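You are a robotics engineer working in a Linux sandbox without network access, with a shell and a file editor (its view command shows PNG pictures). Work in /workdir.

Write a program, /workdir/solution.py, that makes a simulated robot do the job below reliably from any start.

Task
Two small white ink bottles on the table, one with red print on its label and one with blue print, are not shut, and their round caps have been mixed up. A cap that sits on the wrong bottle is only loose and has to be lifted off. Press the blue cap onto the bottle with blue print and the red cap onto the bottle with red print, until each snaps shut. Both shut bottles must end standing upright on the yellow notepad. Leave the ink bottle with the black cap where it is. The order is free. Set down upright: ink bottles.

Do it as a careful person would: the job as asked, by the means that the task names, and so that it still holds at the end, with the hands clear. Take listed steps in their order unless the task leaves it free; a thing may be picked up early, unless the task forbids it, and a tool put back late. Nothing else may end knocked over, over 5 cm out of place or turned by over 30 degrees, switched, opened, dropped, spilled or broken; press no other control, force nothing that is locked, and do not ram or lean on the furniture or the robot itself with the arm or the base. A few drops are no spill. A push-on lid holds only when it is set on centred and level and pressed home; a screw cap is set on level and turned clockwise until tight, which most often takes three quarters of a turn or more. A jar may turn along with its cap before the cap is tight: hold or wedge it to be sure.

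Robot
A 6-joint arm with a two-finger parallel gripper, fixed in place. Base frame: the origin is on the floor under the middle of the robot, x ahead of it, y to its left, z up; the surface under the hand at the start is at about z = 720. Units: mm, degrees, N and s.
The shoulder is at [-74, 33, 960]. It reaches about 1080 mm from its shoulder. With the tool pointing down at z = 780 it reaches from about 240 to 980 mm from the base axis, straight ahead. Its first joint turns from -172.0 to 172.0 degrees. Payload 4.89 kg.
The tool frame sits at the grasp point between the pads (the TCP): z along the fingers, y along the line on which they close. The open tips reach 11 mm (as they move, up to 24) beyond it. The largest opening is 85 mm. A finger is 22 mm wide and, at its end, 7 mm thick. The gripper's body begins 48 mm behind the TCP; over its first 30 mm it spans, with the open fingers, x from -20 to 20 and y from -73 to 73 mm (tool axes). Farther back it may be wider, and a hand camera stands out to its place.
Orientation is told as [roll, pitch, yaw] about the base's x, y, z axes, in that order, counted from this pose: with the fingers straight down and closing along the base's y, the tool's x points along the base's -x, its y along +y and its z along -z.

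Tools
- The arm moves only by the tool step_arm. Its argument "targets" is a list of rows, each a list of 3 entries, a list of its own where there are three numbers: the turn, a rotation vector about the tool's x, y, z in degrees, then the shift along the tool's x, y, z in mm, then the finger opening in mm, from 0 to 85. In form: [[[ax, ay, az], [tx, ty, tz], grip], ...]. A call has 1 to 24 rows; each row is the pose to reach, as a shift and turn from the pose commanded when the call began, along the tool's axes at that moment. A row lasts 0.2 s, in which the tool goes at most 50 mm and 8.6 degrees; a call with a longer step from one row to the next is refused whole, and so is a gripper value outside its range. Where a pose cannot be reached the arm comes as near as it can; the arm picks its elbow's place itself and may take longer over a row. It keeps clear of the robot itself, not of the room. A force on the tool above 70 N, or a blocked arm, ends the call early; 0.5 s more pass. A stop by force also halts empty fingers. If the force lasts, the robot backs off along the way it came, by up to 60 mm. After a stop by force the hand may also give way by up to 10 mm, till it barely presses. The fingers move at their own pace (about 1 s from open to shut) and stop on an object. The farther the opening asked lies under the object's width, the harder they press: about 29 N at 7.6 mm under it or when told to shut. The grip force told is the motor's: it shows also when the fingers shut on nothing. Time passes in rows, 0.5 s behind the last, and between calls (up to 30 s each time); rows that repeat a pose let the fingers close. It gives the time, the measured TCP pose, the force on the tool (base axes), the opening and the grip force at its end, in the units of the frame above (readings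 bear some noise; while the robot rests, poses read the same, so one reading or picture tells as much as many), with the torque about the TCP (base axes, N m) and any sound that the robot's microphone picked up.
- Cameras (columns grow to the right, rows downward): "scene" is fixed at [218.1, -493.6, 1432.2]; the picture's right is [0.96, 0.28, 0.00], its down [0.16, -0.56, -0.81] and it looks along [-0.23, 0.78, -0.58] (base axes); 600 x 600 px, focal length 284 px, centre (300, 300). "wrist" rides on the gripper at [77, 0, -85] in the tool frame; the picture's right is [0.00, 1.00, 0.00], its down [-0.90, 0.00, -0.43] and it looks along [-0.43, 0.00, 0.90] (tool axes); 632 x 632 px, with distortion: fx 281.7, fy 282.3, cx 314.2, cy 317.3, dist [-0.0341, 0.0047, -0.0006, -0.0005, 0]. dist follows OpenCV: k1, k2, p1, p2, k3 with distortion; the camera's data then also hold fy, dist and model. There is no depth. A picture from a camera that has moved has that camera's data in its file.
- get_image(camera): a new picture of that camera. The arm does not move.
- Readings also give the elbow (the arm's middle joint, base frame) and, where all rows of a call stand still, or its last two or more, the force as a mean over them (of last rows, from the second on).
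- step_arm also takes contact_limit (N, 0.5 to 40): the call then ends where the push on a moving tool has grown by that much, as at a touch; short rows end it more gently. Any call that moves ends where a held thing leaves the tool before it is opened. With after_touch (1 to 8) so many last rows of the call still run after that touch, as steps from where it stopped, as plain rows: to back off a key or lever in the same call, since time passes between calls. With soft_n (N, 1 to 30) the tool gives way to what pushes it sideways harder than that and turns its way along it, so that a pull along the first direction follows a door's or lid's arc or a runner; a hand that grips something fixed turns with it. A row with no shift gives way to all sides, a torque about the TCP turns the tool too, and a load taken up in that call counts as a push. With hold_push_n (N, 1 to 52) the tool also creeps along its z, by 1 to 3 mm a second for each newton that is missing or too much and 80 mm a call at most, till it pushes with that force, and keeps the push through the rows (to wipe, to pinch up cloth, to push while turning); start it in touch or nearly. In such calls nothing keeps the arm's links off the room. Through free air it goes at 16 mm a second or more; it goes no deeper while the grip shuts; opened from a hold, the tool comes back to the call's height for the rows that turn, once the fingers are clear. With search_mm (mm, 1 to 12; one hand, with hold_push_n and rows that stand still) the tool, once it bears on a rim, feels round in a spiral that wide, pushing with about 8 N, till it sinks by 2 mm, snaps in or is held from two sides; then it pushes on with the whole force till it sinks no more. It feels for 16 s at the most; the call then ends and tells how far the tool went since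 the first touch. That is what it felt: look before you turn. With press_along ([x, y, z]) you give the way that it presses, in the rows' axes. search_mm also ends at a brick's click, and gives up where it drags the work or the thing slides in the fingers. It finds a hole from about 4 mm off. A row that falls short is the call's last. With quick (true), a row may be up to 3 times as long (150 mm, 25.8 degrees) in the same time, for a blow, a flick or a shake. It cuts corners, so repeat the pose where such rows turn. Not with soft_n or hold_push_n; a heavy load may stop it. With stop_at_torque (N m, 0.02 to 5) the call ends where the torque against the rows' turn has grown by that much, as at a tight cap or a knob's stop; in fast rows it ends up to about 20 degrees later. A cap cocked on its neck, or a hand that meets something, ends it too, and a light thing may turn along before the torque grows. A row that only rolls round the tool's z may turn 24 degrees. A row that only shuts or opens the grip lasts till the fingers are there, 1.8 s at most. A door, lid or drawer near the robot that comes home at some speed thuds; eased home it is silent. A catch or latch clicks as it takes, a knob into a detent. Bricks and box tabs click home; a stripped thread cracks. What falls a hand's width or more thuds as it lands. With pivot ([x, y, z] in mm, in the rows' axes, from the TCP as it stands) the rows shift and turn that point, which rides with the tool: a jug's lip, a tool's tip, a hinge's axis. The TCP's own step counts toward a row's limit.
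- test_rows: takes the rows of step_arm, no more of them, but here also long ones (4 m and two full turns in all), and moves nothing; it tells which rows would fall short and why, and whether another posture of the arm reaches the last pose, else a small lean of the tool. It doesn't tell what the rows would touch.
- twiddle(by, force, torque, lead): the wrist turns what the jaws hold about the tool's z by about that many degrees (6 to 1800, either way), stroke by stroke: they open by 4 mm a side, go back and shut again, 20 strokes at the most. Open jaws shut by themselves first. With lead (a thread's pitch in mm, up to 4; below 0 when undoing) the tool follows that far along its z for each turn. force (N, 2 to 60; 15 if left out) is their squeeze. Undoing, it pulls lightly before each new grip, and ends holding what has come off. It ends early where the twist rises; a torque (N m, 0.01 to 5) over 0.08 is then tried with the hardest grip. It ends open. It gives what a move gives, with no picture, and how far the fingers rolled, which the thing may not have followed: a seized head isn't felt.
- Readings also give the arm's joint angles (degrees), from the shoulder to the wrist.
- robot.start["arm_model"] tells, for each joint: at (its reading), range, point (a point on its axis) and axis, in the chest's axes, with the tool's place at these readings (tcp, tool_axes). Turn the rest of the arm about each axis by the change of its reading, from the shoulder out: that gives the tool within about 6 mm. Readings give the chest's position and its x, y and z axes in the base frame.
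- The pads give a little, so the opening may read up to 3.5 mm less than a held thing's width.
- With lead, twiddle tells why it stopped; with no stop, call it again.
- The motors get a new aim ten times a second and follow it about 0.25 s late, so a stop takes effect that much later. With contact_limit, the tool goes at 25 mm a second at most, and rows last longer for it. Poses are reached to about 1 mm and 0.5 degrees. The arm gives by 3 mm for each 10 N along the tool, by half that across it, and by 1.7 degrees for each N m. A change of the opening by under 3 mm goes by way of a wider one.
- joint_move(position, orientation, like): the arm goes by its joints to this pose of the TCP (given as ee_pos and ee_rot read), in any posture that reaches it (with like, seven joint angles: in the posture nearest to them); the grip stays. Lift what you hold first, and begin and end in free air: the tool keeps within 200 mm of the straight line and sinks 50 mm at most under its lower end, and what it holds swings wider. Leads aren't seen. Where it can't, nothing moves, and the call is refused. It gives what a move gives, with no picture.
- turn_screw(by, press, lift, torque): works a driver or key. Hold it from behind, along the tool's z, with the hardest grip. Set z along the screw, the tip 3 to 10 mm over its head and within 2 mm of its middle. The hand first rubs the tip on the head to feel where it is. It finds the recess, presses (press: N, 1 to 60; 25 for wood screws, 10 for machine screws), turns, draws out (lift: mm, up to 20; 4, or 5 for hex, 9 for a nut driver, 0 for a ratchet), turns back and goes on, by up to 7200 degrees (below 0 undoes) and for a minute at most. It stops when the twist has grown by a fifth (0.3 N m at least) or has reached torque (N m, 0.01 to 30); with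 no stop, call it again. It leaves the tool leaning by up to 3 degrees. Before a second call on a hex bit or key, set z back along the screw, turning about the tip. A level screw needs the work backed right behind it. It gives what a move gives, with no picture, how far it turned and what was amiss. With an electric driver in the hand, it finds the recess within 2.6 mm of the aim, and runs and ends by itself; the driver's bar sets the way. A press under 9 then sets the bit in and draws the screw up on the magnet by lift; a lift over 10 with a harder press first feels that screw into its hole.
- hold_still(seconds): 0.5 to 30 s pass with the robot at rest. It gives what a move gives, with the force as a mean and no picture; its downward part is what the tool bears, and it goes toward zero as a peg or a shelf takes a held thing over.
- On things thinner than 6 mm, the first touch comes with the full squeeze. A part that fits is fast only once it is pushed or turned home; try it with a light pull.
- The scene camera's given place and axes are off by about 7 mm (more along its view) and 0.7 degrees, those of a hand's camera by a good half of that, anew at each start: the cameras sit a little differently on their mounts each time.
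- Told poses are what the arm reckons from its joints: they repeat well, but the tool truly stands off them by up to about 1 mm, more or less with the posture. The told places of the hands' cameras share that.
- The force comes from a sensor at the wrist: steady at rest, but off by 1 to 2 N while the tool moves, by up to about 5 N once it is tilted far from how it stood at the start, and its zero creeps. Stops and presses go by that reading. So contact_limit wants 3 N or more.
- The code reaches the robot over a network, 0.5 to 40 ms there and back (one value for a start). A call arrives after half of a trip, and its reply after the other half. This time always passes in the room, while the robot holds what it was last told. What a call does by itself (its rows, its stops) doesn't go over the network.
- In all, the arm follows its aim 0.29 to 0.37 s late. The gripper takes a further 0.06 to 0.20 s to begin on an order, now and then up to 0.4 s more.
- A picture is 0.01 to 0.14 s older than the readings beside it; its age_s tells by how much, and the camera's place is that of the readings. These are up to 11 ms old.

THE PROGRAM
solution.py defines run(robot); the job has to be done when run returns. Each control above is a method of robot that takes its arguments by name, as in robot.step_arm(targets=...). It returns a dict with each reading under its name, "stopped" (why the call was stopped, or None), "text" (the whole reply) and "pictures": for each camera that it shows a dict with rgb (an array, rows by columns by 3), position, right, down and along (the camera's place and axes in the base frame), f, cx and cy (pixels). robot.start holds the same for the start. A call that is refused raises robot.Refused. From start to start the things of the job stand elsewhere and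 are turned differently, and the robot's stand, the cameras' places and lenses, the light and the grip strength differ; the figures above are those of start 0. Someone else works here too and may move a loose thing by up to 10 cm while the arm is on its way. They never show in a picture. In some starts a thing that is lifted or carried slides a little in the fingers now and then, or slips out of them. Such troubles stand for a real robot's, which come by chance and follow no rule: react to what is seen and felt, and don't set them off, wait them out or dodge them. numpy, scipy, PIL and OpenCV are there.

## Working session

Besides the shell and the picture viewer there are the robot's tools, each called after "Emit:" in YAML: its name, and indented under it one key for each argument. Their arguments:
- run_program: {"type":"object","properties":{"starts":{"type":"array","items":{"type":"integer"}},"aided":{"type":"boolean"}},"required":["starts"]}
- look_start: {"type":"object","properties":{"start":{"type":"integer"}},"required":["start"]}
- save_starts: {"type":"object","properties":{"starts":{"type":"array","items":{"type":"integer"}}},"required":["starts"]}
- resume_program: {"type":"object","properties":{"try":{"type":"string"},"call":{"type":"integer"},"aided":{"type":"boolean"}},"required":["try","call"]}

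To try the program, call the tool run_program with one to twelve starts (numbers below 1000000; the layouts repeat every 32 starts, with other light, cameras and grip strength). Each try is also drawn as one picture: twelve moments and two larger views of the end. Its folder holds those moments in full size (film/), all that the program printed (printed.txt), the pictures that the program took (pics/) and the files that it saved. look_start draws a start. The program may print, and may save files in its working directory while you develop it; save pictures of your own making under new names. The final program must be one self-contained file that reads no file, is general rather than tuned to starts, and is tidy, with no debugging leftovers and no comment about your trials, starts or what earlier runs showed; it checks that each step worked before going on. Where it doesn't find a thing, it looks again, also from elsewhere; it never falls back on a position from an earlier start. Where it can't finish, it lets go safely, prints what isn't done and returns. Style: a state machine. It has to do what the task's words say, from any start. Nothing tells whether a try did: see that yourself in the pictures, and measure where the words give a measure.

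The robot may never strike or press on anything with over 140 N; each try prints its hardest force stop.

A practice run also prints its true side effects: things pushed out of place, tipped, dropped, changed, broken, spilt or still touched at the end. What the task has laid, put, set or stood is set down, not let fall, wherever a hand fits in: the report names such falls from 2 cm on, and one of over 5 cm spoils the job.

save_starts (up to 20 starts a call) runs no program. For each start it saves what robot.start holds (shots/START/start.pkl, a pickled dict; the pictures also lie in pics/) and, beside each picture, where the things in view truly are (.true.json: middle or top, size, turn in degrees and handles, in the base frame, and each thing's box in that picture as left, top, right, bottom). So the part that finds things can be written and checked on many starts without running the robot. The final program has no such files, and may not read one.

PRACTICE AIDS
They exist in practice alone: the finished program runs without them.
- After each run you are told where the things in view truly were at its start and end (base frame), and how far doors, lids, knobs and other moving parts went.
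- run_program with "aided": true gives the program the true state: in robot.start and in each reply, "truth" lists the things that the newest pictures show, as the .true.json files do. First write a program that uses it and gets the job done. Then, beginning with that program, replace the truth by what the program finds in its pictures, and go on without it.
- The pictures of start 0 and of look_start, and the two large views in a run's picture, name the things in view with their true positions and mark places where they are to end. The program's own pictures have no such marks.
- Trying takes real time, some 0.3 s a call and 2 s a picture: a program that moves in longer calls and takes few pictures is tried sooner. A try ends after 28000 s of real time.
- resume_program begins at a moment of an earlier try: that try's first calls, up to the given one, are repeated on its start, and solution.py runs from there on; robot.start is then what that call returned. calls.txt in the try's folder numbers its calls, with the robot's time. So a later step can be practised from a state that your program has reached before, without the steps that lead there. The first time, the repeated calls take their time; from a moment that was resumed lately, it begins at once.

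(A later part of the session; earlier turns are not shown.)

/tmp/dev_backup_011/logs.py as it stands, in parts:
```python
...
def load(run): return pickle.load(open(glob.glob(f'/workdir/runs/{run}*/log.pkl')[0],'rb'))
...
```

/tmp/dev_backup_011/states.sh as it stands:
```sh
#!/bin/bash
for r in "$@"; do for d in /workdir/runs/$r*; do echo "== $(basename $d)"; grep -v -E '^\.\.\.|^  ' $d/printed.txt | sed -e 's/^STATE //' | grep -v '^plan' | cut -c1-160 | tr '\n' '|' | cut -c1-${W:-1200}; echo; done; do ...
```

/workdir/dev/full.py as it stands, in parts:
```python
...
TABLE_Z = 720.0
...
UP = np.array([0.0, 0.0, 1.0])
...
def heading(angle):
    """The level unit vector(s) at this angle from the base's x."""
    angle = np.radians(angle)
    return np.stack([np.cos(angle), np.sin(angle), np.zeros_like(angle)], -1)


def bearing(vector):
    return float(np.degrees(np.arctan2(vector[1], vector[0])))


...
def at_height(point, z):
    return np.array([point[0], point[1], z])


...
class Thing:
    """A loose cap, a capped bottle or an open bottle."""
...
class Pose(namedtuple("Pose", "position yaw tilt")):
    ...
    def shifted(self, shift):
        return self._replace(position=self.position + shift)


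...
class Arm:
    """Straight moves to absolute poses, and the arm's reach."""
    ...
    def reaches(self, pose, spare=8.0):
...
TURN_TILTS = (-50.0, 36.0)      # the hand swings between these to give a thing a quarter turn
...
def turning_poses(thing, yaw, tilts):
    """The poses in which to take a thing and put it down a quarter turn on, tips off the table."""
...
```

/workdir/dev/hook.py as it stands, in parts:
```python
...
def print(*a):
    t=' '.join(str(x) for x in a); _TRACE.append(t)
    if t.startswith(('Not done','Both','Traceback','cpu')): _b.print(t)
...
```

```bash
cd /workdir && sed -n 1,420p dev/p3_job.py
```

```text
# ---------------------------------------------------------------- the job

TILTS = np.arange(0.0, 49.0, 6.0)       # leaning the fingers outward lengthens the reach
TURN_TILTS = (-50.0, 36.0)      # the hand swings between these to give a thing a quarter turn
CARRY_HEIGHT = 18.5             # of a carried bottle's foot: just over the pad and the flat things
SURVEY_Z = 1020.0
TOUCH, PRESS, HARD_PRESS = 3.0, 17.0, 38.0
NECK_PLAY = 0.55                # how far off centre a cap still drops over the neck
NECK_DEPTH = RIM_HEIGHT + CAP_HEIGHT - CAPPED_HEIGHT

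# What counts against a place on the pad, as (distances, costs): its distance from the shoulder,
# from the page's edge and from another thing.
REACH_COST = ((0, 860, 1000, 1055, 1255), (0, 25, 170, 390, 9000))
EDGE_COST = ((28, 34, 55), (55, 17, 0))
CROWDING_COST = ((0, 64, 76), (9000, 80, 0))

# Ways to look at a place: the camera's distance back and up, and the hand's swing round it.
PAD_LOOKS = ((90, 330, 0), (130, 380, 0), (90, 330, 30), (90, 330, -30))
LABEL_LOOKS = ((130, 150, 0), (130, 150, 50))
THING_LOOKS = ((130, 180, 0), (150, 260, 0), (130, 180, 45), (130, 180, -45), (20, 220, 0))
SEARCH_LOOKS = ((20, 260, 0), (140, 200, 45), (140, 200, -45))
OVERHEAD_LOOKS = ((0, 170, 0), (60, 170, 70), (60, 170, -70), (20, 260, 0))


@dataclass
class Held:
    """What the fingers hold. A thing that isn't upright counts as a level cap in its place."""
    colour: str
    top: np.ndarray             # middle of the cap's top, in the tool's axes
    grasp_tilt: float           # the hand's tilt at which the cap was level as it was grasped
    level_tilt: float           # the same now, after any twist between the pads
    origin: np.ndarray          # where the cap's top was when it was grasped
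    width: float                # the fingers' opening on it
    tries_left: int             # at setting it on its bottle, before it is laid down again
    with_bottle: bool           # also while it isn't yet known whether the bottle comes along


Sight = namedtuple("Sight", "view things pad")


def grip_pose(thing, yaw, tilt):
    """The pose in which to take a thing from above; the fingertips end short of what is below."""
    depth = CAP_HEIGHT / 2 - (0.8 if thing.is_bottle else 1.8)
    if thing.has_toppled:
        depth = BOTTLE_RADIUS - 9.0
    ahead, height = min(6.0, tilt / 4), FINGER_HALF_WIDTH * abs(np.sin(np.radians(tilt))) - depth
    return pose_with(UP * tip_length(2 * CAP_RADIUS),
                     thing.grip + ahead * heading(yaw) + height * UP, yaw, tilt)


def turning_poses(thing, yaw, tilts):
    """The poses in which to take a thing and put it down a quarter turn on, tips off the table."""
    lying, standing, tip_gap = CAP_RADIUS, CAP_HEIGHT / 2, 2.0
    if thing.is_bottle:
        lying, standing, tip_gap = BOTTLE_RADIUS, CAPPED_HEIGHT / 2, 7.0
    heights = np.array([lying, standing] if thing.lean < 135 else [standing, lying])
    sines, cosines = np.sin(np.radians(tilts)), np.cos(np.radians(tilts))
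    x, beyond = np.linalg.solve(np.column_stack([-sines, cosines]),
                                heights - tip_gap - FINGER_HALF_WIDTH * np.abs(sines))
    local = np.array([x, 0.0, tip_length(2 * lying) - beyond])
    return [pose_with(local, thing.grip + (height - heights[0]) * UP, yaw, tilt)
            for height, tilt in zip(heights, tilts)]


def uncapped(bottle):
    return Thing(bottle.top + (RIM_HEIGHT - CAPPED_HEIGHT) * UP, None, True, bottle.label)


class Job:
    """The state machine. Each state is a method that returns the name of the next one."""

    def __init__(self, robot):
        self.robot, self.arm = robot, Arm(robot)
        self.mount, self.calibrated = np.zeros(6), False
        self.things, self.pad, self.held = [], None, None
        self.shut = set()       # colours whose cap has snapped or has borne its bottle
        self.fallen = {}        # for each cap that may have tumbled: about where it should lie
        self.colour = None      # the colour being worked on
        self.centre = None      # where to begin looking
        self.spot = None        # where the carried bottle is to stand
        self.vain_surveys = 0
        self.visits = Counter()

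    def run(self):
        state = "survey"
        while state != "end":
            self.visits[state] += 1
            if self.visits[state] > 60 or self.visits["recover"] > 16:
                state = "give_up"
            try:
                state = getattr(self, state)()
            except Exception as trouble:    # whatever it was, the hand is made safe first
                print(f"{state}: {trouble}")
                state = "end" if state == "give_up" else "recover"

    # ------------------------------------------------------------ what is known

    def bottle(self, colour):
        return next((thing for thing in self.things if thing.label == colour), None)

    def cap(self, colour):
        return next((thing for thing in self.things if thing.cap == colour), None)

    def others(self, *these):
        return [thing for thing in self.things if all(thing is not this for this in these)]

    def unheld_colours(self):
        return [colour for colour in COLOURS if not (self.held and self.held.colour == colour)]

    def things_known(self):
        return all(map(self.bottle, COLOURS)) and all(map(self.cap, self.unheld_colours()))

    def all_known(self):
        return self.pad is not None and self.things_known()

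    def on_pad(self, thing):
        return bool(self.pad and thing.is_level and self.pad.margin(thing.top) > BOTTLE_RADIUS)

    def level_of(self, thing):
        """The height of a thing's top when it rests where it is."""
        raised = self.pad is not None and self.pad.margin(thing.top) > 0
        return TABLE_Z + thing.height + PAD_THICKNESS * raised

    def unfinished(self):
        problems = []
        for colour in COLOURS:
            bottle = self.bottle(colour)
            if colour not in self.shut:
                problems.append(f"the {colour} bottle isn't shut")
            if bottle is None or not self.on_pad(bottle):
                problems.append(f"the {colour} bottle isn't seen to stand on the notepad")
        return problems

    def believable(self, seen):
        """Whether to take a sighting for true: other things can pass for one that has fallen."""
        if seen.cap in self.shut and not seen.is_bottle:
            return False
        if seen.is_level:
            return True
        if seen.is_bottle and seen.cap not in self.shut:
            return bool(seen.label) or any(old.label and gap(old.top, seen.top) < 20
                                           for old in self.things)
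        known = self.cap(seen.cap)
        if known:
            return gap(seen.top, known.top) < 130
        return (gap(seen.top, self.fallen[seen.cap]) < 400
                and gap(seen.top, self.arm.shoulder) < 1080)

    def note(self, seen):
        """Enter a sighting, in place of whatever it shows to be out of date."""
        if seen.is_bottle and seen.cap in self.shut:
            seen.label = seen.label or seen.cap
        for old in list(self.things):
            if gap(old.top, seen.top) < BOTTLE_RADIUS and old.is_bottle and seen.is_bottle:
                seen.label = seen.label or old.label
            if (gap(old.top, seen.top) < 25 or (seen.cap and old.cap == seen.cap)
                    or (seen.label and old.label == seen.label)):
                self.things = self.others(old)
        self.things.append(seen)
        if seen.label != seen.cap:
            self.shut.discard(seen.label)

    # ------------------------------------------------------------ looking

    def picture(self):
        self.arm.settle()
        picture = self.robot.get_image(camera="wrist")["pictures"]["wrist"]
        hand = (self.arm.position, self.arm.axes, self.arm.width, self.held is not None)
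        return View(picture, self.mount, hand)

    def look(self, pose):
        """Take a picture from a pose, or as near as the arm comes, and enter what it shows."""
        with contextlib.suppress(OutOfReach):
            self.travel(pose)
        view = self.picture()
        pad = find_pad(view, view.eye, 2.2 * (view.eye[2] - TABLE_Z))
        if pad and pad.whole:
            self.pad = pad
        things = find_things(view, self.level_of, self.unheld_colours(), self.fallen, self.shut)
        things = list(filter(self.believable, things))
        for thing in things:
            self.note(thing)
        return Sight(view, things, pad)

    def travel(self, goal):
        """Go to a pose over the bottles, rising first where the hand is among them."""
        self.rise()
        self.arm.move(hovering(goal, self.arm.opening), pace=25 if self.held else 45)

    def rise(self):
        raised = hovering(self.arm.aim, self.arm.opening)
        if raised.position[2] > self.arm.aim.position[2] + 1:
            self.arm.move(raised, pace=10)

    def clear_view(self):
        """Spread empty fingers, so that the camera sees between them."""
        if not self.held:
            self.rise()
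            self.arm.opening = 85.0

    def viewpoint(self, target, back, up, swing=0.0, side=0.0, tilts=(0.0, 10.0, 20.0, 30.0)):
        """A pose whose camera is `back` short of a target, or as little farther as reach needs."""
        yaw, choices = self.arm.outward(target) + swing, []
        for extra, tilt in itertools.product(range(0, 260, 15), tilts):
            eye = target - (back + extra) * heading(yaw) + side * heading(yaw + 90.0) + up * UP
            pose = hovering(pose_with(CAMERA, eye, yaw, tilt), self.arm.opening)
            if self.arm.reaches(pose):
                rise = pose.position[2] + pose.axes[2] @ CAMERA - target[2]
                past_fingers = np.degrees(np.arctan2(back + extra + 20, rise)) - tilt - 28
                if past_fingers < 0:
                    return pose
                choices.append((past_fingers, pose))
        if not choices:
            raise OutOfReach("found no place to look from")
        return min(choices, key=lambda choice: choice[0])[1]

    def sweep(self):
        """Poses from which to search the table, nearest to the last sign of the job first."""
        middle = self.arm.outward(self.centre) + 8 * self.vain_surveys
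        for swing in (0, -24, 24, -48, 48):
            for distance, tilt in ((570, 0.0), (740, 12.0)):
                yaw = middle + swing
                place = self.arm.shoulder + (distance - 50 * self.vain_surveys) * heading(yaw)
                pose = Pose(at_height(place, SURVEY_Z), yaw, tilt)
                if self.arm.reaches(pose):
                    yield pose

    def look_closer(self, hints, taken):
        """Read unread labels and look round the places in `hints`, till all things are known."""
        while not self.things_known():
            unread = [thing.top for thing in self.things
                      if thing.is_bottle and not thing.label and thing.cap != "black"
                      and not all(map(self.bottle, COLOURS))]
            due = [(way, place) for way, place in [*itertools.product(LABEL_LOOKS, unread),
                                                   *itertools.product(SEARCH_LOOKS, hints)]
                   if not any(way == old_way and gap(place, old) < 20 for old_way, old in taken)]
            if not due:
                return
            way, place = due[0]
            taken.append(due[0])
            with contextlib.suppress(OutOfReach):
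                self.look(self.viewpoint(place, *way))

    def look_at_pad(self, guess):
        """Measure the pad from close by; it is None afterwards if it didn't show whole."""
        for way in PAD_LOOKS:
            pad = self.look(self.viewpoint(guess, *way)).pad
            if pad is None:
                break
            if pad.whole:
                return
            guess = pad.middle
        self.pad = None

    def approach(self, thing, ways=THING_LOOKS):
        """Look at a thing from a slant that shows its label. Returns it as it is seen now."""
        def same(other):
            return (other.cap == thing.cap and other.is_bottle == thing.is_bottle
                    and gap(other.top, thing.top) < 130
                    and (other.label == thing.label or thing.label is None))

        for way in ways:
            matches = list(filter(same, self.look(self.viewpoint(thing.top, *way)).things))
            if matches:
                return min(matches, key=lambda other: gap(other.top, thing.top))
        self.things = self.others(thing)
        raise Trouble("a thing isn't where it was seen")

    def measure(self, thing, yaw, tilt):
        """Triangulate a thing from two sides, with the hand turned as it will be for the work."""
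        views, swing = [], yaw - self.arm.outward(thing.top)
        up, back, _ = 135 * heading(max(15.0, tilt))
        for side in (-50, 50):
            self.travel(self.viewpoint(thing.top, back, up, swing, side, (tilt,)))
            views.append(self.picture())
        self.refine(thing, views, 7.0)
        return views

    def refine(self, thing, views, search):
        """Fit a thing's place, in place, to close pictures of it."""
        level = replace(thing, top=thing.middle + UP * CAP_HEIGHT / 2, axis=UP)
        fitted, support = fit_round(views, level, 20.0, (search, 2.5, 1.5, 1.5))
        if thing.cap in self.fallen and support < 0.85:
            patches = [patch_of(view, thing) for view in views]
            tumbled, its_support = fit_tumbled(views, patches, thing, search)
            if its_support > support + 0.1:
                fitted, support = tumbled, its_support
        if support < (0.5 if thing.cap in self.fallen else 0.6):
            raise Trouble("a thing has moved")
        if not thing.is_bottle:
            fitted = right_way_round(views[-1], fitted)
        thing.top, thing.axis = fitted.top, fitted.axis

    def see_held(self, view):
        """Update where the held cap sits in the fingers. Returns whether it showed well enough.

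        A twist between the pads can be told only where no bottle's neck is behind the cap's edge.
        """
        position, axes = view.hand[:2]
        before = np.append(self.held.top, self.held.grasp_tilt)

        def placed(values):
            return position + axes @ values[:3], axes @ tool_axes([0.0, -values[3], 0.0]).T

        def fit(values, twist_play):
            for search in (9.0, 4.0, 2.0, 1.5):
                top, cap_axes = placed(values)
                outline = Outline(view, self.held.colour, top, search, cap_axes)
                outline.weight *= np.abs(NORMALS[:, 1]) > 0.5
                values = solve(lambda trial: [outline.errors(*placed(trial)),
                                              (trial - before) / [30, 3, 30, twist_play]], values)
            return values, outline.support(*placed(values))

        values, support = fit(before, 30.0)
        if self.held.with_bottle or abs(values[3] - before[3]) < 4.0:
            values, support = fit(np.append(values[:3], before[3]), 0.01)
        if support > 0.45:
            self.held.top, self.held.level_tilt = values[:3], values[3]
        return support > 0.45

    # ------------------------------------------------------------ handling

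    def stance(self, thing, tilts, avoid):
        """The (yaw, tilt) in which the hand takes a thing squarely and with most room."""
        choices, spare = [], 0.0 if self.held else 8.0
        for tilt, swing in itertools.product(tilts, range(-90, 91, 15 if thing.is_level else 5)):
            pose = grip_pose(thing, self.arm.outward(thing.top) + swing, tilt)
            if all(self.arm.reaches(pose.shifted(rise * UP), spare) for rise in (0, 70)):
                room = min(hand_clearance(pose, thing.opening, avoid), 15.0)
                askew = abs(np.sin(2 * np.arcsin(np.clip(thing.axis @ pose.axes[:, 1], -1, 1))))
                choices.append((room - 10 * askew - 0.02 * abs(swing) - 0.2 * tilt, pose.yaw, tilt))
        if not choices:
            raise OutOfReach("out of reach")
        return max(choices)[1:]

    def line_up(self, thing, least_tilt=0.0):
        """Measure a thing; returns the pose in which to take it by its cap."""
        tilts = [tilt for tilt in TILTS if tilt >= least_tilt]
        yaw, tilt = self.stance(thing, tilts, self.others(thing))
        self.arm.opening = thing.opening
        self.measure(thing, yaw, tilt)
        if not thing.is_level:
            yaw, tilt = self.stance(thing, tilts, self.others(thing))
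        return grip_pose(thing, yaw, tilt)

    def grasp(self, thing, pose):
        """Take hold of a thing in this pose."""
        self.travel(pose)
        if self.arm.move(pose, pace=4, contact=5.0, trust=0.5):
            raise Trouble("the fingers met something on the way down")
        view, cap_axes = self.picture(), axes_along(thing.axis)
        outline = Outline(view, thing.cap, thing.top, 3.0, cap_axes)
        if (outline.support(thing.top, cap_axes, play=2.5) < 0.5 and thing.is_level
                and not screened(view.eye, thing.top, self.others(thing))):
            raise Trouble("the cap isn't between the fingers")
        self.arm.fingers(0)
        least, most = 2 * CAP_RADIUS if thing.is_level else CAP_HEIGHT, 2 * CAP_RADIUS
        if thing.has_toppled:
            least, most = 2 * BOTTLE_RADIUS, CAPPED_HEIGHT
        if not least - 3.5 < self.arm.width < most + 3.5:
            raise Trouble("the fingers didn't close on the thing")
        top, tilt = thing.grip + UP * CAP_HEIGHT / 2, self.arm.tilt
        if 6 <= thing.lean < 35:
            top, tilt = thing.top, tilt + np.degrees(np.arcsin(thing.axis @ heading(pose.yaw)))
        self.held = Held(thing.cap, (top - self.arm.position) @ self.arm.axes, tilt, tilt, top,
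                         self.arm.width, 2 if thing.lean < 6 else 0, thing.is_bottle)
        self.things = self.others(thing)
        self.fallen.pop(thing.cap, None)

    def lift_off(self, bottle):
        """Lift the cap grasped on a bottle, and see whether the bottle comes along."""
        self.shift_held_to(self.held.origin + CARRY_HEIGHT * UP, pace=3)
        view = self.picture()
        self.see_held(view)
        came = bottle.is_level and read_label(view, self.held_top() - CAPPED_HEIGHT * UP)
        stayed = bottle.is_level and read_label(view, self.held.origin - CAPPED_HEIGHT * UP)
        if came or (bottle.cap in self.shut and not stayed):
            if bottle.label != bottle.cap:
                raise Trouble("the wrong cap is fast on a bottle")
            self.shut.add(bottle.cap)
        else:
            self.held.with_bottle = False
            self.note(uncapped(bottle))

    def held_top(self):
        return self.arm.position + self.arm.axes @ self.held.top

    def shift_held_to(self, top, **options):
        """Bring the held cap's top to a point without turning the hand."""
        return self.arm.move(
            self.arm.aim._replace(position=top - self.arm.axes @ self.held.top), **options)

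    def lower(self, depth):
        """Lower what is held, by this much at the most, until it rests."""
        if not self.arm.lift(-depth, pace=1.5, contact=TOUCH):
            raise Trouble("nothing was felt under what is held")

    def stand_bottle(self, top):
        """Stand the held bottle down with its cap's top at about this point, and let go."""
        self.lower(self.held_top()[2] - top[2] + 8)
        if not -6.5 < self.held_top()[2] - top[2] < 10:
            raise Trouble("the bottle rests on something else")
        colour = self.held.colour
        self.note(Thing(at_height(self.held_top(), top[2]), colour, True, colour))
        self.release()

    def lay_down(self):
        """Put what is held on the table where it hangs, and let go."""
        self.lower(self.held_top()[2] - TABLE_Z)
        colour, top = self.held.colour, at_height(self.held_top(), TABLE_Z + CAP_HEIGHT)
        self.fallen[colour] = top
        if not self.held.with_bottle:
            self.note(Thing(top, colour))
        self.release()

    def release(self):
        """Open the fingers and rise clear."""
        self.arm.fingers(min(self.arm.width + 20, 85.0))
```

```bash
cd /workdir && sed -n 421,1000p dev/p3_job.py; cat dev/build.sh; cat dev/x_topple.py; cat dev/x_drop.py
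```

```text
        self.held = None
        self.rise()

    def turn_over(self, thing):
        """Give a thing on its side or upside down a quarter turn, if there is room for that."""
        outward, on_side = self.arm.outward(thing.top), thing.lean < 135
        swings = range(-90, 91, 15)
        if on_side:
            swings = [(bearing(thing.axis) - outward + 90) % 180 - 90]
        if on_side and not thing.is_bottle:
            self.travel(self.viewpoint(thing.middle, 120, 120, swings[0]))
            seen = right_way_round(self.picture(), thing)
            thing.top, thing.axis = seen.top, seen.axis
        choices = []
        for swing, tilts in itertools.product(swings, (TURN_TILTS, TURN_TILTS[::-1])):
            poses = turning_poses(thing, outward + swing, tilts)
            if on_side and (thing.axis @ heading(outward + swing)) * tilts[1] < 0:
                continue
            room = min(hand_clearance(pose, thing.opening, self.others(thing)) for pose in poses)
            if room > 10 and all(self.arm.reaches(pose.shifted(rise * UP))
                                 for pose in poses for rise in (0, 70)):
                choices.append((min(room, 30.0) - 0.05 * abs(swing), poses))
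        if not choices or gap(thing.top, self.arm.shoulder) > 720:
            return False
        taking, laying = max(choices, key=lambda choice: choice[0])[1]
        self.grasp(thing, taking)
        self.arm.lift(25, pace=4)
        self.arm.move(laying.shifted(18 * UP), pace=10)
        self.lay_down()
        return True

    def carry_to(self, top):
        """Carry the held bottle low round the other things until it hangs over a place.

        One that leans is brought upright on the way, where the arm's reach allows it.
        """
        start, first = self.held_top(), self.arm.aim
        try:
            yaw, tilt = self.stance(Thing(top), (self.held.level_tilt,), self.things)
        except OutOfReach:
            yaw, tilt = self.stance(Thing(top), (first.tilt,), self.things)
        corners = route(start, top, [(thing.top, 2 * BOTTLE_RADIUS + 18) for thing in self.things])
        if corners is None:
            raise Trouble("the way is blocked")
        lengths = np.cumsum([gap(a, b) for a, b in zip([start] + corners, corners)])
        for corner, share in zip(corners, lengths / max(lengths[-1], 1e-6)):
            z = start[2] + share * (top[2] + CARRY_HEIGHT - start[2])
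            self.arm.move(pose_with(self.held.top, at_height(corner, z),
                                    first.yaw + share * (yaw - first.yaw),
                                    first.tilt + share * (tilt - first.tilt)), pace=15)

    def feel_for_neck(self, on_rim):
        """Lower the held cap at the likeliest places in turn until it passes the bottle's rim."""
        steps = np.arange(-3, 3.01, 0.1)
        offsets = np.stack(np.meshgrid(steps, steps), -1)
        odds = (1 + np.sum(offsets ** 2, -1) / 0.6 ** 2) ** -2.0
        for _ in range(9):
            best = ndimage.gaussian_filter(odds, NECK_PLAY / 0.2)
            target = on_rim + at_height(offsets[np.unravel_index(best.argmax(), best.shape)], 0)
            for height in (3.5, 2.0) * 2:
                self.shift_held_to(target + height * UP, pace=6, trust=0.5)
                if gap(self.held_top(), target) < 0.3:
                    break
            if not self.shift_held_to(at_height(self.held_top(), on_rim[2] - NECK_DEPTH - 4),
                                      pace=1.0, contact=TOUCH):
                raise Trouble("the bottle isn't under the cap")
            here = self.held_top()
            if here[2] < on_rim[2] - 3.0:
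                return
            miss = np.linalg.norm(offsets - (here - on_rim)[:2], axis=-1)
            odds *= np.clip((miss - NECK_PLAY) / 0.4 + 0.5, 0.03, 1)
            self.shift_held_to(at_height(here, on_rim[2] + 2), pace=3, trust=0.5)
        raise Trouble("the cap doesn't go over the neck")

    def pad_spot(self, bottle):
        """The best place on the pad for this bottle; for the first one, the farther of two."""
        steps = np.arange(-100, 101, 4.0)
        grid = np.stack(np.meshgrid(steps, steps), -1).reshape(-1, 2)
        spots = self.pad.middle[:2] + grid @ self.pad.axes
        spots = spots[self.pad.margin(spots) > BOTTLE_RADIUS + 6]
        out = np.linalg.norm(spots - self.arm.shoulder[:2], axis=1)

        def crowding(places):
            return np.interp(np.linalg.norm(spots[:, None] - places, axis=-1), *CROWDING_COST)

        cost = (np.interp(out, *REACH_COST) + np.interp(self.pad.margin(spots), *EDGE_COST)
                + crowding(np.array([other.top[:2] for other in self.others(bottle)])).sum(axis=1))
        best = np.argmin(cost)
        if not any(self.on_pad(self.bottle(colour)) for colour in COLOURS):
            pairs = cost[:, None] + cost + crowding(spots)
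            best = max(np.unravel_index(pairs.argmin(), pairs.shape), key=lambda index: out[index])
        return at_height(spots[best], self.pad.middle[2] + CAPPED_HEIGHT)

    def bare_spot(self, near, radius):
        """A roomy, bare place on the table near a point and well in reach."""
        near = at_height(self.arm.shoulder + 560 * heading(self.arm.outward(near)), TABLE_Z)
        points, bare = find_clutter(self.look(self.viewpoint(near, 60, 340)).view, near, 240)
        out = np.linalg.norm(points[..., :2] - self.arm.shoulder[:2], axis=-1)
        score = (3 * np.minimum(bare, 70) - 0.2 * np.linalg.norm(points - near, axis=-1)
                 - 3 * np.maximum(np.abs(out - 560) - 70, 0))
        for thing in self.things:
            score -= 2 * np.maximum(130 - np.linalg.norm((points - thing.top)[..., :2], axis=-1), 0)
        best = np.unravel_index(score.argmax(), score.shape)
        if bare[best] < radius:
            raise Trouble("found no bare place on the table")
        return points[best]

    # ------------------------------------------------------------ states

    def survey(self):
        """Find both bottles, both caps and the pad."""
        if self.centre is None:
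            scene = View(self.robot.start["pictures"]["scene"], np.zeros(6))
            pad = find_pad(scene, self.arm.shoulder, 1200)
            self.centre = pad.middle if pad else self.arm.position
        self.clear_view()
        hints = [*self.fallen.values(), *(thing.top for thing in self.things if thing.is_bottle)]
        self.things, self.pad, taken = [], None, []
        for count, pose in enumerate(self.sweep()):
            pad = self.look(pose).pad
            if count == 0:
                continue
            if pad and self.pad is None:
                self.look_at_pad(pad.middle)
            self.look_closer(hints, taken)
            if self.all_known() and (self.cap("black") or count > 4):
                self.centre = np.mean([self.pad.middle, *(thing.top for thing in self.things)], 0)
                self.vain_surveys = 0
                return "plan" if self.calibrated else "calibrate"
        self.vain_surveys += 1
        if self.vain_surveys > 3:
            return "give_up"
        if not self.calibrated and any(map(self.cap, COLOURS)):
            return "calibrate"
        for colour in self.unheld_colours():
            if not self.cap(colour):
                self.fallen.setdefault(colour, at_height(self.centre, TABLE_Z))
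        return "survey"

    def calibrate(self):
        """Learn the wrist camera's true mount by looking at one cap from several poses."""
        cap = self.approach(min(filter(None, map(self.cap, COLOURS)),
                                key=lambda thing: abs(gap(thing.top, self.arm.shoulder) - 600)))
        sightings = []
        for way in ((70, 150, 70), (10, 140, 0, 70), (10, 140, 0, -70), (110, 150), (70, 150, -70),
                    (90, 240)):
            sight = self.look(self.viewpoint(cap.top, *way))
            sightings += [(sight.view, thing) for thing in sight.things if thing.cap]
        tracks = [[(view, seen) for view, seen in sightings if seen.cap == thing.cap
                   and seen.is_bottle == thing.is_bottle and gap(seen.top, thing.top) < 30]
                  for thing in self.things if thing.lean < 1]
        tracks = [track for track in tracks if len(track) > 1]
        if max(map(len, tracks), default=0) < 5 or calibrate(self.mount, tracks) < 0.8:
            self.mount[:] = 0
            raise Trouble("the camera couldn't be calibrated")
        self.calibrated = True
        return "plan"

    def plan(self):
        """Choose the next piece of work from what is known.

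        A tumbled cap comes last: the other bottle may stand in its way until it is on the pad.
        """
        if not self.all_known():
            return "survey"
        if self.held:
            self.colour = self.held.colour
            free = self.bottle(self.colour).cap is None
            return "set_cap" if free and self.held.tries_left else "park_cap"
        shut = [colour for colour in COLOURS if colour in self.shut]
        unshut = [colour for colour in COLOURS if colour not in self.shut]
        work = ([("raise_bottle", c) for c in shut if self.bottle(c).has_toppled]
                + [("push_cap", c) for c in unshut if self.bottle(c).cap == c]
                + [("take_cap", c) for c in unshut if self.bottle(c).cap is None]
                + [("take_cap", c) for c in unshut if self.cap(c).is_bottle]
                + [("take_bottle", c) for c in shut if not self.on_pad(self.bottle(c))])
        if not work:
            return "verify"
        state, self.colour = min(work, key=lambda piece: self.cap(piece[1]).has_tumbled)
        return state

    def take_cap(self):
        """Pick the cap off the table or off a bottle on which it is loose."""
        self.clear_view()
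        bottle = self.approach(self.bottle(self.colour))
        _, tilt = self.stance(bottle, TILTS, self.others(bottle))
        if self.cap(self.colour) is None:
            return "survey"
        cap = self.approach(self.cap(self.colour))
        pose = self.line_up(cap, tilt)
        if (cap.has_tumbled and (abs(cap.lean - 90) < 15 or cap.lean > 172)
                and self.turn_over(cap)):
            return "plan"
        self.grasp(cap, pose)
        if not cap.is_bottle:
            self.arm.lift(16, pace=3)
            return "plan"
        self.lift_off(cap)
        if self.held.with_bottle:
            self.stand_bottle(self.held.origin)
        return "plan"

    def park_cap(self):
        """Lay the held cap on the table, to take it anew from there."""
        top = self.bare_spot(self.held.origin, CAP_RADIUS + 6) + CAP_HEIGHT * UP
        yaw, tilt = self.stance(Thing(top), (self.held.level_tilt,), self.things)
        self.travel(pose_with(self.held.top, top, yaw, tilt))
        self.shift_held_to(top + 25 * UP, pace=8)
        self.lay_down()
        return "plan"

    def set_cap(self):
        """Bring the held cap over the neck of its bottle."""
        self.held.tries_left -= 1
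        bottle = self.bottle(self.colour)
        try:
            yaw, tilt = self.stance(bottle, (self.held.level_tilt,), self.others(bottle))
        except OutOfReach:
            return "park_cap"
        views = self.measure(bottle, yaw, tilt)
        seen = self.see_held(views[-1])
        self.travel(pose_with(self.held.top, bottle.top + 68 * UP, yaw, self.held.level_tilt))
        views.append(self.picture())
        self.refine(bottle, views, 2.5)
        if not (self.see_held(views[-1]) or seen):
            raise Trouble("the cap isn't seen between the fingers")
        self.feel_for_neck(bottle.top + CAP_HEIGHT * UP)
        return "press_cap"

    def press_cap(self):
        """Press the held cap home until it snaps."""
        snapped = self.arm.heard_snap()
        self.arm.lift(-12, pace=1, contact=PRESS)
        if snapped or self.arm.heard_snap():
            self.shut.add(self.colour)
        bottle = self.bottle(self.colour)
        bottle.top = at_height(self.held_top(), bottle.top[2] + CAPPED_HEIGHT - RIM_HEIGHT)
        bottle.cap = self.colour
        self.release()
        return "plan"

    def push_cap(self):
        """Push a cap that sits on its own bottle home with the shut fingertips."""
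        self.clear_view()
        self.fallen[self.colour] = self.bottle(self.colour).top
        bottle = self.approach(self.bottle(self.colour))
        _, yaw, tilt = self.line_up(bottle)
        if not bottle.is_level or bottle.top[2] > self.level_of(bottle) + 7:
            return "take_cap"
        del self.fallen[self.colour]
        tip = np.array([FINGER_HALF_WIDTH * (tilt > 0), 0.0, tip_length(0)])
        self.arm.fingers(0)
        self.travel(pose_with(tip, bottle.top, yaw, tilt))
        self.arm.move(pose_with(tip, bottle.top + 3 * UP, yaw, tilt), pace=6)
        self.arm.lift(-21, pace=1, contact=HARD_PRESS)
        snapped = self.arm.heard_snap()
        self.rise()
        if not snapped:
            return "take_bottle"
        self.shut.add(self.colour)
        return "plan"

    def take_bottle(self):
        """Lift a bottle by its cap, which also shows that the cap holds."""
        self.clear_view()
        self.look_at_pad(self.pad.middle)
        if not self.all_known():
            return "survey"
        bottle = self.approach(self.bottle(self.colour))
        if bottle.has_toppled or not self.all_known():
            return "plan"
        self.spot = bottle.top if self.on_pad(bottle) else self.pad_spot(bottle)
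        _, tilt = self.stance(Thing(self.spot), TILTS, self.others(bottle))
        self.grasp(bottle, self.line_up(bottle, tilt))
        self.lift_off(bottle)
        return "carry_bottle" if self.held.with_bottle else "plan"

    def carry_bottle(self):
        """Stand the held bottle on the pad."""
        self.carry_to(self.spot)
        view = self.picture()
        around = at_height(self.spot, self.pad.middle[2]) + (BOTTLE_RADIUS + 8) * RING[::4]
        near_side = (around - self.spot) @ heading(self.arm.aim.yaw) < -12
        around = around[near_side & (self.pad.margin(around) > 4)]
        if np.mean(tint(view.colours_at(view.project(around[None])), "yellow") > 0.25) < 0.6:
            raise Trouble("the notepad isn't under the bottle")
        self.see_held(view)
        self.stand_bottle(self.spot)
        return "plan"

    def raise_bottle(self):
        """Stand a toppled bottle up, or first lay it down where there is room for that."""
        self.clear_view()
        spot = self.bare_spot(self.bottle(self.colour).top, BOTTLE_RADIUS + 20)
        if not self.all_known():
            return "survey"
        bottle = self.approach(self.bottle(self.colour), OVERHEAD_LOOKS)
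        if not bottle.has_toppled:
            return "plan"
        if not (self.pad.margin(bottle.grip) < -50 and self.turn_over(bottle)):
            self.grasp(bottle, grip_pose(bottle, *self.stance(bottle, TILTS, self.others(bottle))))
            self.arm.lift(CARRY_HEIGHT, pace=3)
            self.carry_to(spot + (BOTTLE_RADIUS + CAP_HEIGHT / 2) * UP)
            self.lay_down()
        return "survey"

    def verify(self):
        """See that both bottles stand on the pad with their own caps."""
        self.clear_view()
        for colour in COLOURS:
            if self.bottle(colour):
                self.approach(self.bottle(colour))
        self.look_at_pad(self.pad.middle)
        if self.unfinished():
            return "plan"
        print("Both bottles are shut and stand on the notepad.")
        return "end"

    def recover(self):
        """Put a carried bottle back, free an empty hand, and look at everything anew."""
        if self.held:
            slipped = self.arm.lost_hold()
            self.arm.fingers(0)
            if slipped or self.arm.width < self.held.width - 3.5:
                self.fallen[self.held.colour] = at_height(self.held_top(), TABLE_Z)
                self.held = None
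        if self.held and self.held.with_bottle:
            if gap(self.held_top(), self.held.origin) > 5:
                self.carry_to(self.held.origin)
            self.fallen[self.held.colour] = self.held.origin
            self.stand_bottle(self.held.origin)
        elif not self.held and self.arm.opening == 0:
            self.release()
        self.rise()
        return "survey"

    def give_up(self):
        """Say what is left undone, put down whatever is held and lift the hand clear."""
        print("Not done: " + ("; ".join(self.unfinished()) or "the last check") + ".")
        if self.held and not self.held.with_bottle:
            with contextlib.suppress(Trouble, self.robot.Refused):
                self.park_cap()
        if self.held:
            self.arm.lift(TABLE_Z - self.arm.position[2], pace=2, contact=TOUCH)
            self.release()
        self.rise()
        return "end"


def run(robot):
    Job(robot).run()
#!/bin/bash
cd /workdir; cat dev/p1_vision.py dev/p2_arm.py dev/p3_job.py > dev/full.py
if [ "$1" = final ]; then cp dev/full.py solution.py; else cat dev/full.py dev/hook.py $1 > solution.py; fi
python3 -m py_compile solution.py

_orig_carry=Job.carry_bottle
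_dropped=set()
def _carry(self):
    if self.colour in _dropped: return _orig_carry(self)
    _dropped.add(self.colour); c=self.colour
    rng=np.random.default_rng(int(abs(self.robot.start['pictures']['wrist']['rgb'][::7,::7].astype(int).sum()))+len(_dropped))
    a,goal=self.held.origin,self.spot
    self.stand_bottle(a); b=self.bottle(c)
    yaw,tilt=self.stance(b,(36.,),self.others(b)); self.arm.opening=52.
    self.grasp(b,grip_pose(b,yaw,tilt)); self.arm.lift(80,pace=10)
    for k in range(3000):
        p=a+(goal-a)*rng.uniform(0,1)+rng.normal(0,10+k/15,3); yaw=self.arm.outward(p)+rng.uniform(-130,130)
        pose=pose_with(self.held.top,at_height(p,TABLE_Z+8+24),yaw,-52.)
        if self.arm.reaches(pose) and self.arm.reaches(pose.shifted(90*UP)) and all(gap(p-29*heading(yaw),t.top)>75 for t in self.things) and hand_clearance(pose,60,self.things)>5 and gap(p,self.arm.shoulder)>560: break
    else: print('DROP none'); raise Trouble('none')
    print('DROP topple',p,yaw)
    self.arm.move(pose.shifted(90*UP),pace=20); self.arm.move(pose,pace=8)
    if self.pad.margin(p)<-60: self.arm.lift(-7,pace=3)
    self.arm.fingers(50); self.arm.settle(); self.arm.lift(80); self.held=None
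    if rng.uniform()<0.7:
        self.arm.opening=85.; v=self.look(self.viewpoint(p,0,200)).view
        T=self.robot.last.get('truth') or self.robot.start['truth']
        f=find_toppled(v,c)
        if f:
            t=f[0]; t.top=v.at_level(t.top,self.level_of(t))
            self.grasp(t,grip_pose(t,*self.stance(t,TILTS,self.things))); self.arm.lift(80,pace=10)
            for k in range(3000):
                p=a+(goal-a)*rng.uniform(0.4,1)+rng.normal(0,10,3); yaw=self.arm.outward(p)+rng.uniform(-150,150)
                pose=pose_with(self.held.top,at_height(p,TABLE_Z+8+22+6.7+1),yaw,self.arm.aim.tilt)
                if self.arm.reaches(pose) and self.arm.reaches(pose.shifted(80*UP)) and all(gap(p,t.top)>70 for t in self.things) and hand_clearance(pose,70,self.things)>3: break
            else: pose=self.arm.aim.shifted(-79*UP)
            print('DROP moved',pose.position,yaw)
            self.arm.move(pose.shifted(80*UP),pace=20); self.arm.move(pose,pace=8)
            self.arm.fingers(75); self.arm.settle(); self.arm.lift(80); self.held=None
    self.fallen[c]=at_height(p+rng.normal(0,20,3),TABLE_Z)
    raise Trouble('test drop')
Job.carry_bottle=_carry

_orig_set=Job.set_cap
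_dropped=set()
def _set(self):
    if self.colour in _dropped: return _orig_set(self)
    _dropped.add(self.colour)
    rng=np.random.default_rng(int(abs(self.robot.start['pictures']['wrist']['rgb'][::7,::7].astype(int).sum()))+len(_dropped))
    b=self.bottle(self.colour)
    yaw,tilt=self.stance(b,(self.held.level_tilt,),self.others(b))
    self.measure(b,yaw,tilt)
    mode=rng.choice(MODES); d=heading(rng.uniform(0,360))
    if mode=='rim': top=b.top+d*rng.uniform(2,9)+(CAP_HEIGHT+4)*UP
    elif mode=='high': top=b.top+d*rng.uniform(0,28)+rng.uniform(40,68)*UP
    else: top=b.top-heading(yaw)*rng.uniform(60,90)+45*UP; tilt=tilt-rng.uniform(45,65); 
    print('DROP',mode,top-b.top,tilt)
    pose=pose_with(self.held.top,top,yaw,tilt)
    if not self.arm.reaches(pose): pose=pose_with(self.held.top,top,yaw,self.held.level_tilt)
    self.travel(pose); self.arm.move(pose,pace=6)
    self.arm.fingers(45); self.arm.settle(); self.rise(); self.arm.fingers(0)
    raise Trouble('test drop')
MODES=['rim','high','high','tilt']
Job.set_cap=_set
```

```bash
cd /workdir && ls runs | tail -3; ls runs/027 | head -20; ls dev; cat dev/hook.py | head -60; cat dev/states.sh
```

```text
027_start22
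027_start30
027_start9
build.sh
ctx.sh
ends.py
final_v1.py
final_v2.py
fit0.py
full.py
hook.py
keep
lib.py
logs.py
mont.py
p1_vision.py
p2_arm.py
p3_job.py
pics.py
probes.sh
show.sh
states.sh
sub.py
t_bias.py
t_bias2.py
t_calib.py
t_caps.py
t_cons.py
t_detect.py
t_held.py
t_hollow.py
t_label.py
t_label2.py
t_mix.py
t_mouth64.py
t_mouths.py
t_mouths2.py
t_mouths3.py
t_mouths4.py
t_moved.py
t_pad.py
t_reach.py
t_topple.py
t_tum3.py
t_tum3r.py
t_tumble.py
t_tumble2.py
t_twist.py
t_x.py
x_drop.py
x_dropb.py
x_far.py
x_flip.py
x_giveup.py
x_topple.py


# ======== development logging (not part of the final program) ========
import pickle as _pk, time as _time, traceback as _tb
np.set_printoptions(precision=2, suppress=True, linewidth=200)
_LOG = []
import builtins as _b
_TRACE=[]
def print(*a):
    t=' '.join(str(x) for x in a); _TRACE.append(t)
    if t.startswith(('Not done','Both','Traceback','cpu')): _b.print(t)
def _brief(l):
    extra=[x[:70] for x in l['text'].split('\n') if not x.startswith(('time_s','ee_','ft_f','torque','grip_w','finger_f','joint','elbow','chest'))]
    return '%.1f p%s r%s f%s g%.1f/%.0f %s'%(l['time_s'],l['ee_pos'],l['ee_rot'],l['ft_force'],l['grip_width'],l['finger_force'],extra or '')
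class _Spy:
    def __init__(s, robot): s.r=robot; s.start=robot.start; s.Refused=robot.Refused; s.n=0; s.last=robot.start; s.job=None
    def __getattr__(s, name):
        def call(**kw):
            r=getattr(s.r,name)(**kw); s.n+=1
            if name=='get_image':
                j=s.job
                _LOG.append(dict(n=s.n,pic={k:v for k,v in r['pictures']['wrist'].items() if k!='rgb'},rgb=cv2.imencode('.png',r['pictures']['wrist']['rgb'])[1],truth=r.get('truth'),
                                 reading={k:v for k,v in s.last.items() if k in('ee_pos','ee_rot','grip_width')},held=j and j.held and dict(vars(j.held)),mount=j and j.mount.copy()))
                print('  #%d picture'%s.n)
            else:
                s.last=r; t=''
                j=s.job
                if j and j.held and r.get('truth'):
                    R=tool_axes(r['ee_rot']); c=[(np.linalg.norm(np.subtract(x['centre'],r['ee_pos'])),x) for x in r['truth'] if x['name']=='refill pot cap']
                    if c: x=min(c,key=lambda q:q[0])[1]; t=' TRUE cap in hand %s tilt %s'%(R.T@np.subtract(x['centre'],r['ee_pos']),x['tilt'])
                if name!='hold_still' or r['stopped']: print('  #%d'%s.n,_brief(r)+t)
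            return r
        return call
def _wrap(name):
    f=getattr(Job,name)
    def g(self,*a,**k):
        if name in _STATES: print('STATE',name,self.colour)
        r=f(self,*a,**k)
        if name=='look': print('     saw',[(t.cap,'B' if t.is_bottle else '-',t.label,t.top.round(1).tolist())+((round(t.lean),) if t.lean>1 else ()) for t in r[1]])
        if name=='measure': print('     measured',a[0].cap,a[0].top,'lean %.0f to %.0f'%(a[0].lean,bearing(a[0].axis)))
        if name=='see_held': print('     held',self.held.top,'twist %.1f'%(self.held.level_tilt-self.held.grasp_tilt),r)
        if name=='turn_over': print('TURNED',r)
        if name=='grasp': print('     grasped',self.held.top)
        if name=='calibrate': print('     mount',self.mount)
        if name in('look_at_pad','survey'): print('     pad',self.pad and (self.pad.middle,self.pad.half_size*2,bearing(self.pad.axes[0])))
        return r
    setattr(Job,name,g)
_STATES=[n for n in 'survey calibrate plan take_cap set_cap press_cap push_cap park_cap take_bottle carry_bottle verify recover give_up flip_cap raise_bottle level_cap'.split() if hasattr(Job,n)]
for _n in _STATES+['look','measure','see_held','grasp','look_at_pad','turn_over']: _wrap(_n)
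def run(robot):
    spy=_Spy(robot); t=_time.process_time()
    try:
        spy.job=Job(spy); spy.job.run()
    except Exception: print(_tb.format_exc())
    _pk.dump(_LOG,open('log.pkl','wb'))
    print('cpu %.0f'%(_time.process_time()-t), 'visits',dict(spy.job.visits))
    open('trace.txt','w').write('\n'.join(_TRACE)+'\n')
#!/bin/bash
for r in "$@"; do for d in /workdir/runs/$r*; do echo "== $(basename $d)"; grep -E '^(STATE|DROP|TURNED|Not|Trace|[a-z_]+: )|measured .* lean [1-9]' $d/trace.txt | grep -v 'STATE plan' | sed -e 's/STATE //' -e 's/^ *//' -e 's/ None$//' | cut -c1-100 | tr '\n' '|' | cut -c1-${W:-1500}; echo; done; donels: cannot access 'runs/027': No such file or directory
```

```bash
cd /workdir/dev && ./build.sh >/dev/null; cat > /tmp/t1.py <<'E'
import sys,pickle,glob; sys.path.insert(0,'/workdir/dev')
from full import *
class R: pass
r=R(); r.start=pickle.load(open(sorted(glob.glob('/workdir/shots/*/start.pkl'))[0],'rb'))
arm=Arm(r); print(arm.shoulder)
for isb in (False,True):
  for rad in range(380,720,30):
    row=''
    for a in range(-180,180,15):
        p=arm.shoulder+rad*heading(50.); ax=heading(50.+a)
        t=Thing(at_height(p,TABLE_Z+(22 if isb else 16))+ax*(29 if isb else 6.7),'red',isb,None,ax)
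        outward=arm.outward(t.top); swing=(bearing(t.axis)-outward+90)%180-90
        ok=False
        for tilts in (TURN_TILTS,TURN_TILTS[::-1]):
            if (t.axis@heading(outward+swing))*tilts[1]<0: continue
            poses=turning_poses(t,outward+swing,tilts)
            ok|=all(arm.reaches(pose.shifted(rise*UP)) for pose in poses for rise in (0,70))
        row+='+' if ok else '.'
    print(isb,rad,row)
E
python3 /tmp/t1.py
```

```text
[ 5.990e+01 -1.000e-01  9.601e+02]
False 380 .....+++.........+++....
False 410 ....+++++.......+++++...
False 440 ....++++++......++++++..
False 470 ...++++++++....++++++++.
False 500 .+++++++++++++++++++++++
False 530 ++++++++++++++++++++++++
False 560 ++++++++++++++++++++++++
False 590 ++++++++++++++++++++++++
False 620 ++++++++++++++++++++++++
False 650 ++++++++++++++++++++++++
False 680 ..+++++++++...+++++++++.
False 710 ...+++++++.....+++++++..
True 380 .....+++.........+++....
True 410 ....+++++.......+++++...
True 440 ....++++++......++++++..
True 470 ..+++++++++....++++++++.
True 500 ++++++++++++++++++++++++
True 530 ++++++++++++++++++++++++
True 560 ++++++++++++++++++++++++
True 590 ++++++++++++++++++++++++
True 620 ++++++++++++++++++++++++
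True 650 ++++++++++++++++++++++++
True 680 .++++++++++++++++++++++.
True 710 ...+++++++.....+++++++..
```

```bash
cd /workdir && W=4000 dev/states.sh 027_start30 027_start12 027_start9 027_start22; grep -l "TURNED False" runs/02[5-7]*/trace.txt
```

```text
== 027_start30
survey|calibrate|take_cap blue|set_cap blue|press_cap blue|take_cap red|set_cap red|set_cap: a move was stopped (stopped in row 9: the held thing left the tool; the commanded pose is n|recover red|survey red|take_bottle blue|DROP topple [242.64 668.33 784.36] 133.9506300600424|DROP moved [194.55 751.03 761.8 ] 213.38207012600597|carry_bottle: test drop|recover blue|survey blue|raise_bottle blue|raise_bottle: a move was stopped (stopped in row 9: the held thing left the tool; the commanded pose|recover blue|survey blue|raise_bottle blue|survey blue|raise_bottle blue|TURNED True|survey blue|take_bottle blue|carry_bottle blue|take_cap red|measured red [422.65 670.21 721.16] lean 180 to -180|TURNED False|park_cap red|take_cap red|measured red [411.02 423.15 721.4 ] lean 180 to -180|TURNED True|take_cap red|measured red [407.85 431.18 734.91] lean 90 to 66|TURNED False|park_cap red|take_cap red|measured red [415.14 427.35 735.17] lean 89 to 50|TURNED False|park_cap red|take_cap red|measured red [410.25 433.11 735.17] lean 89 to 50|TURNED False|park_cap red|take_cap red|measured red [414.06 428.23 734.9 ] lean 89 to 50|TURNED False|park_cap red|take_cap red|measured red [424.07 424.59 734.91] lean 89 to 51|TURNED False|park_cap red|take_cap red|measured red [414.46 430.41 734.68] lean 89 to 51|TURNED False|park_cap red|take_cap red|measured red [414.87 428.   735.23] lean 89 to 50|TURNED False|park_cap red|park_cap: a move was stopped (stopped in row 9: the held thing left the tool; the commanded pose is |recover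 red|survey red|take_cap red|measured red [446.34 433.51 721.3 ] lean 180 to -180|TURNED True|take_cap red|measured red [451.32 428.48 736.4 ] lean 90 to -42|TURNED True|take_cap red|set_cap red|press_cap red|take_bottle red|DROP topple [291.28 617.73 777.77] 167.54720455568898|carry_bottle: test drop|recover red|survey red|raise_bottle red|TURNED True|survey red|take_bottle red|take_bottle: a move was stopped (stopped in row 9: the held thing left the tool; the commanded pose |recover red|survey red|raise_bottle red|TURNED False|survey red|raise_bottle red|TURNED True|survey red|take_bottle red|carry_bottle red|verify red|

== 027_start12
survey|calibrate|take_cap blue|set_cap blue|press_cap blue|take_cap red|set_cap red|press_cap red|take_bottle blue|DROP topple [457.56 491.01 783.25] -43.66256403983743|DROP moved [659.57 550.77 761.3 ] 172.77205643351655|carry_bottle: test drop|recover blue|survey blue|raise_bottle blue|raise_bottle: the fingers didn't close on the thing|recover blue|survey blue|raise_bottle blue|raise_bottle: the fingers didn't close on the thing|recover blue|survey blue|raise_bottle blue|raise_bottle: the fingers didn't close on the thing|recover blue|survey blue|raise_bottle blue|raise_bottle: the fingers didn't close on the thing|recover blue|survey blue|raise_bottle blue|raise_bottle: the fingers didn't close on the thing|recover blue|survey blue|raise_bottle blue|TURNED False|raise_bottle: the fingers met something on the way down|recover blue|survey blue|raise_bottle blue|TURNED False|survey blue|raise_bottle blue|TURNED True|survey blue|take_bottle blue|carry_bottle blue|take_bottle red|DROP topple [494.66 458.97 792.86] 163.07734568421793|DROP moved [503.37 497.87 761.8 ] 130.77367392290736|carry_bottle: test drop|recover red|survey red|raise_bottle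 red|survey red|raise_bottle red|TURNED True|survey red|take_bottle red|carry_bottle red|verify red|

== 027_start9
survey|calibrate|take_cap blue|set_cap blue|press_cap blue|take_cap red|set_cap red|press_cap red|take_bottle blue|DROP topple [293.52 938.63 774.61] -44.85797195371107|carry_bottle: the arm fell short|recover blue|survey blue|take_bottle blue|carry_bottle blue|take_bottle red|DROP topple [320.13 817.83 780.97] 161.38973499363232|carry_bottle: the arm fell short|recover red|survey red|survey red|raise_bottle red|survey red|raise_bottle red|TURNED True|survey red|take_bottle red|carry_bottle red|verify red|

== 027_start22
survey|calibrate|take_cap blue|set_cap blue|press_cap blue|take_cap red|set_cap red|press_cap red|take_bottle blue|DROP topple [181.02 687.64 772.96] 27.333895016910006|carry_bottle: test drop|recover blue|survey blue|raise_bottle blue|TURNED True|survey blue|take_bottle blue|carry_bottle blue|take_bottle red|DROP topple [148.34 717.55 759.34] -34.55885461601622|carry_bottle: test drop|recover red|survey red|survey red|survey red|survey red|give_up red|Not done: the red bottle isn't seen to stand on the notepad.|

runs/025_start22/trace.txt
runs/025_start40/trace.txt
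runs/025_start5192/trace.txt
runs/025_start8/trace.txt
runs/027_start12/trace.txt
runs/027_start30/trace.txt
```

```bash
cd /workdir && grep -n -B22 "TURNED False" runs/027_start30/trace.txt | sed -n 45,75p | cut -c1-260; cat runs/027_start30/printed.txt | head; python3 - <<'E'
import pickle,glob
for s in (0,30):
    try:
        st=pickle.load(open(f'/workdir/shots/{s}/start.pkl','rb')); print(st['chest position'],st['arm_model']['point'][:2])
    except Exception as e: print(e)
E
```

```text
366-  #320 509.3 p[397.2, 407.8, 820.4] r[-0.1, -20.0, 65.6] f[0.2, -0.1, 1.0] g51.8/0 ['mean force: [0.3, -0.08, 1.61]']
367-  #322 picture
368:TURNED False
--
379-  #332 picture
380-     saw [(None, 'B', 'red', [301.0, 495.7, 776.0])]
381-  #333 530.3 p[409.5, 423.0, 822.4] r[0.1, 0.0, 50.5] f[-0.1, 0.0, 1.0] g32.0/28 ['mean force: [0.15, 0.11, 0.58]'] TRUE cap in hand [ 0.32  0.35 18.4 ] tilt 90
382-  #334 532.8 p[409.7, 423.0, 770.7] r[0.1, 0.0, 50.5] f[0.5, 0.2, 0.7] g32.0/28 ['mean force: [0.56, 0.25, 0.73]'] TRUE cap in hand [ 0.45  0.51 17.7 ] tilt 90
383-  #335 536.1 p[409.7, 423.5, 753.8] r[0.1, 0.0, 50.5] f[1.0, -0.1, 1.4] g32.0/27 ['stopped in row 14: the force on the tool changed by as much as was ask'] TRUE cap in hand [ 0.83  0.19 17.8 ] tilt 90
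384-  #336 537.6 p[409.7, 423.5, 753.8] r[0.1, 0.0, 50.5] f[0.6, -0.1, 0.8] g51.8/0 ['mean force: [0.57, -0.28, 0.79]'] TRUE cap in hand [ 0.97 -1.22 17.8 ] tilt 90
385-  #337 540.1 p[409.3, 423.3, 818.5] r[0.1, 0.0, 50.5] f[0.5, 0.4, 0.2] g51.8/0 ['mean force: [0.16, 0.24, 0.51]']
386-STATE plan red
387-STATE take_cap red
388-  #338 542.0 p[289.2, 470.4, 902.8] r[-0.2, -20.0, 63.9] f[0.7, 0.2, 1.3] g85.1/0 ['mean force: [0.16, 0.5, 1.69]']
389-  #340 picture
390-     saw [('red', '-', None, [414.7, 426.7, 736.0], 92), (None, 'B', 'red', [301.2, 495.1, 776.0])]
391-  #341 545.7 p[396.3, 405.1, 862.1] r[0.1, -20.0, 50.2] f[0.2, 0.4, 1.4] g85.1/0 ['mean force: [0.87, -0.05, 1.61]']
392-  #343 picture
393-     saw [('red', '-', None, [414.8, 426.7, 736.0], 92)]
394-  #344 549.5 p[480.2, 426.5, 818.5] r[0.0, 0.2, 50.2] f[0.7, -0.2, 0.3] g51.8/0 ['mean force: [0.86, -0.32, 0.25]']
395-  #346 picture
396-  #347 552.3 p[403.0, 491.1, 818.6] r[0.0, 0.2, 50.2] f[0.7, 0.2, 0.6] g51.8/0 ['mean force: [0.28, 0.45, 0.49]']
397-  #349 picture
398-     measured red [415.14 427.35 735.17] lean 89 to 50
399-  #350 555.5 p[399.3, 408.2, 820.6] r[0.2, -20.1, 50.1] f[1.2, 0.2, 1.6] g51.8/0 ['mean force: [0.91, 0.13, 2.14]']
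400-  #352 picture
401:TURNED False
--
412-  #362 picture
413-     saw [(None, 'B', 'red', [300.9, 495.2, 776.0])]
414-  #363 576.3 p[409.7, 424.9, 822.4] r[-0.2, 0.0, 50.6] f[0.5, 0.3, 1.5] g32.3/28 ['mean force: [0.6, 0.39, 0.98]'] TRUE cap in hand [ 1.14  0.03 18.4 ] tilt 90
Both bottles are shut and stand on the notepad.
cpu 88 visits {'survey': 12, 'calibrate': 1, 'plan': 37, 'take_cap': 14, 'set_cap': 3, 'press_cap': 2, 'recover': 6, 'take_bottle': 5, 'carry_bottle': 4, 'raise_bottle': 6, 'park_cap': 8, 'verify': 1}
[-0.1, -0.1, 960.1] [[60.0, 0.0, 0.0], [-73.9, 33.4, 0.0]]
[Errno 2] No such file or directory: '/workdir/shots/30/start.pkl'
```

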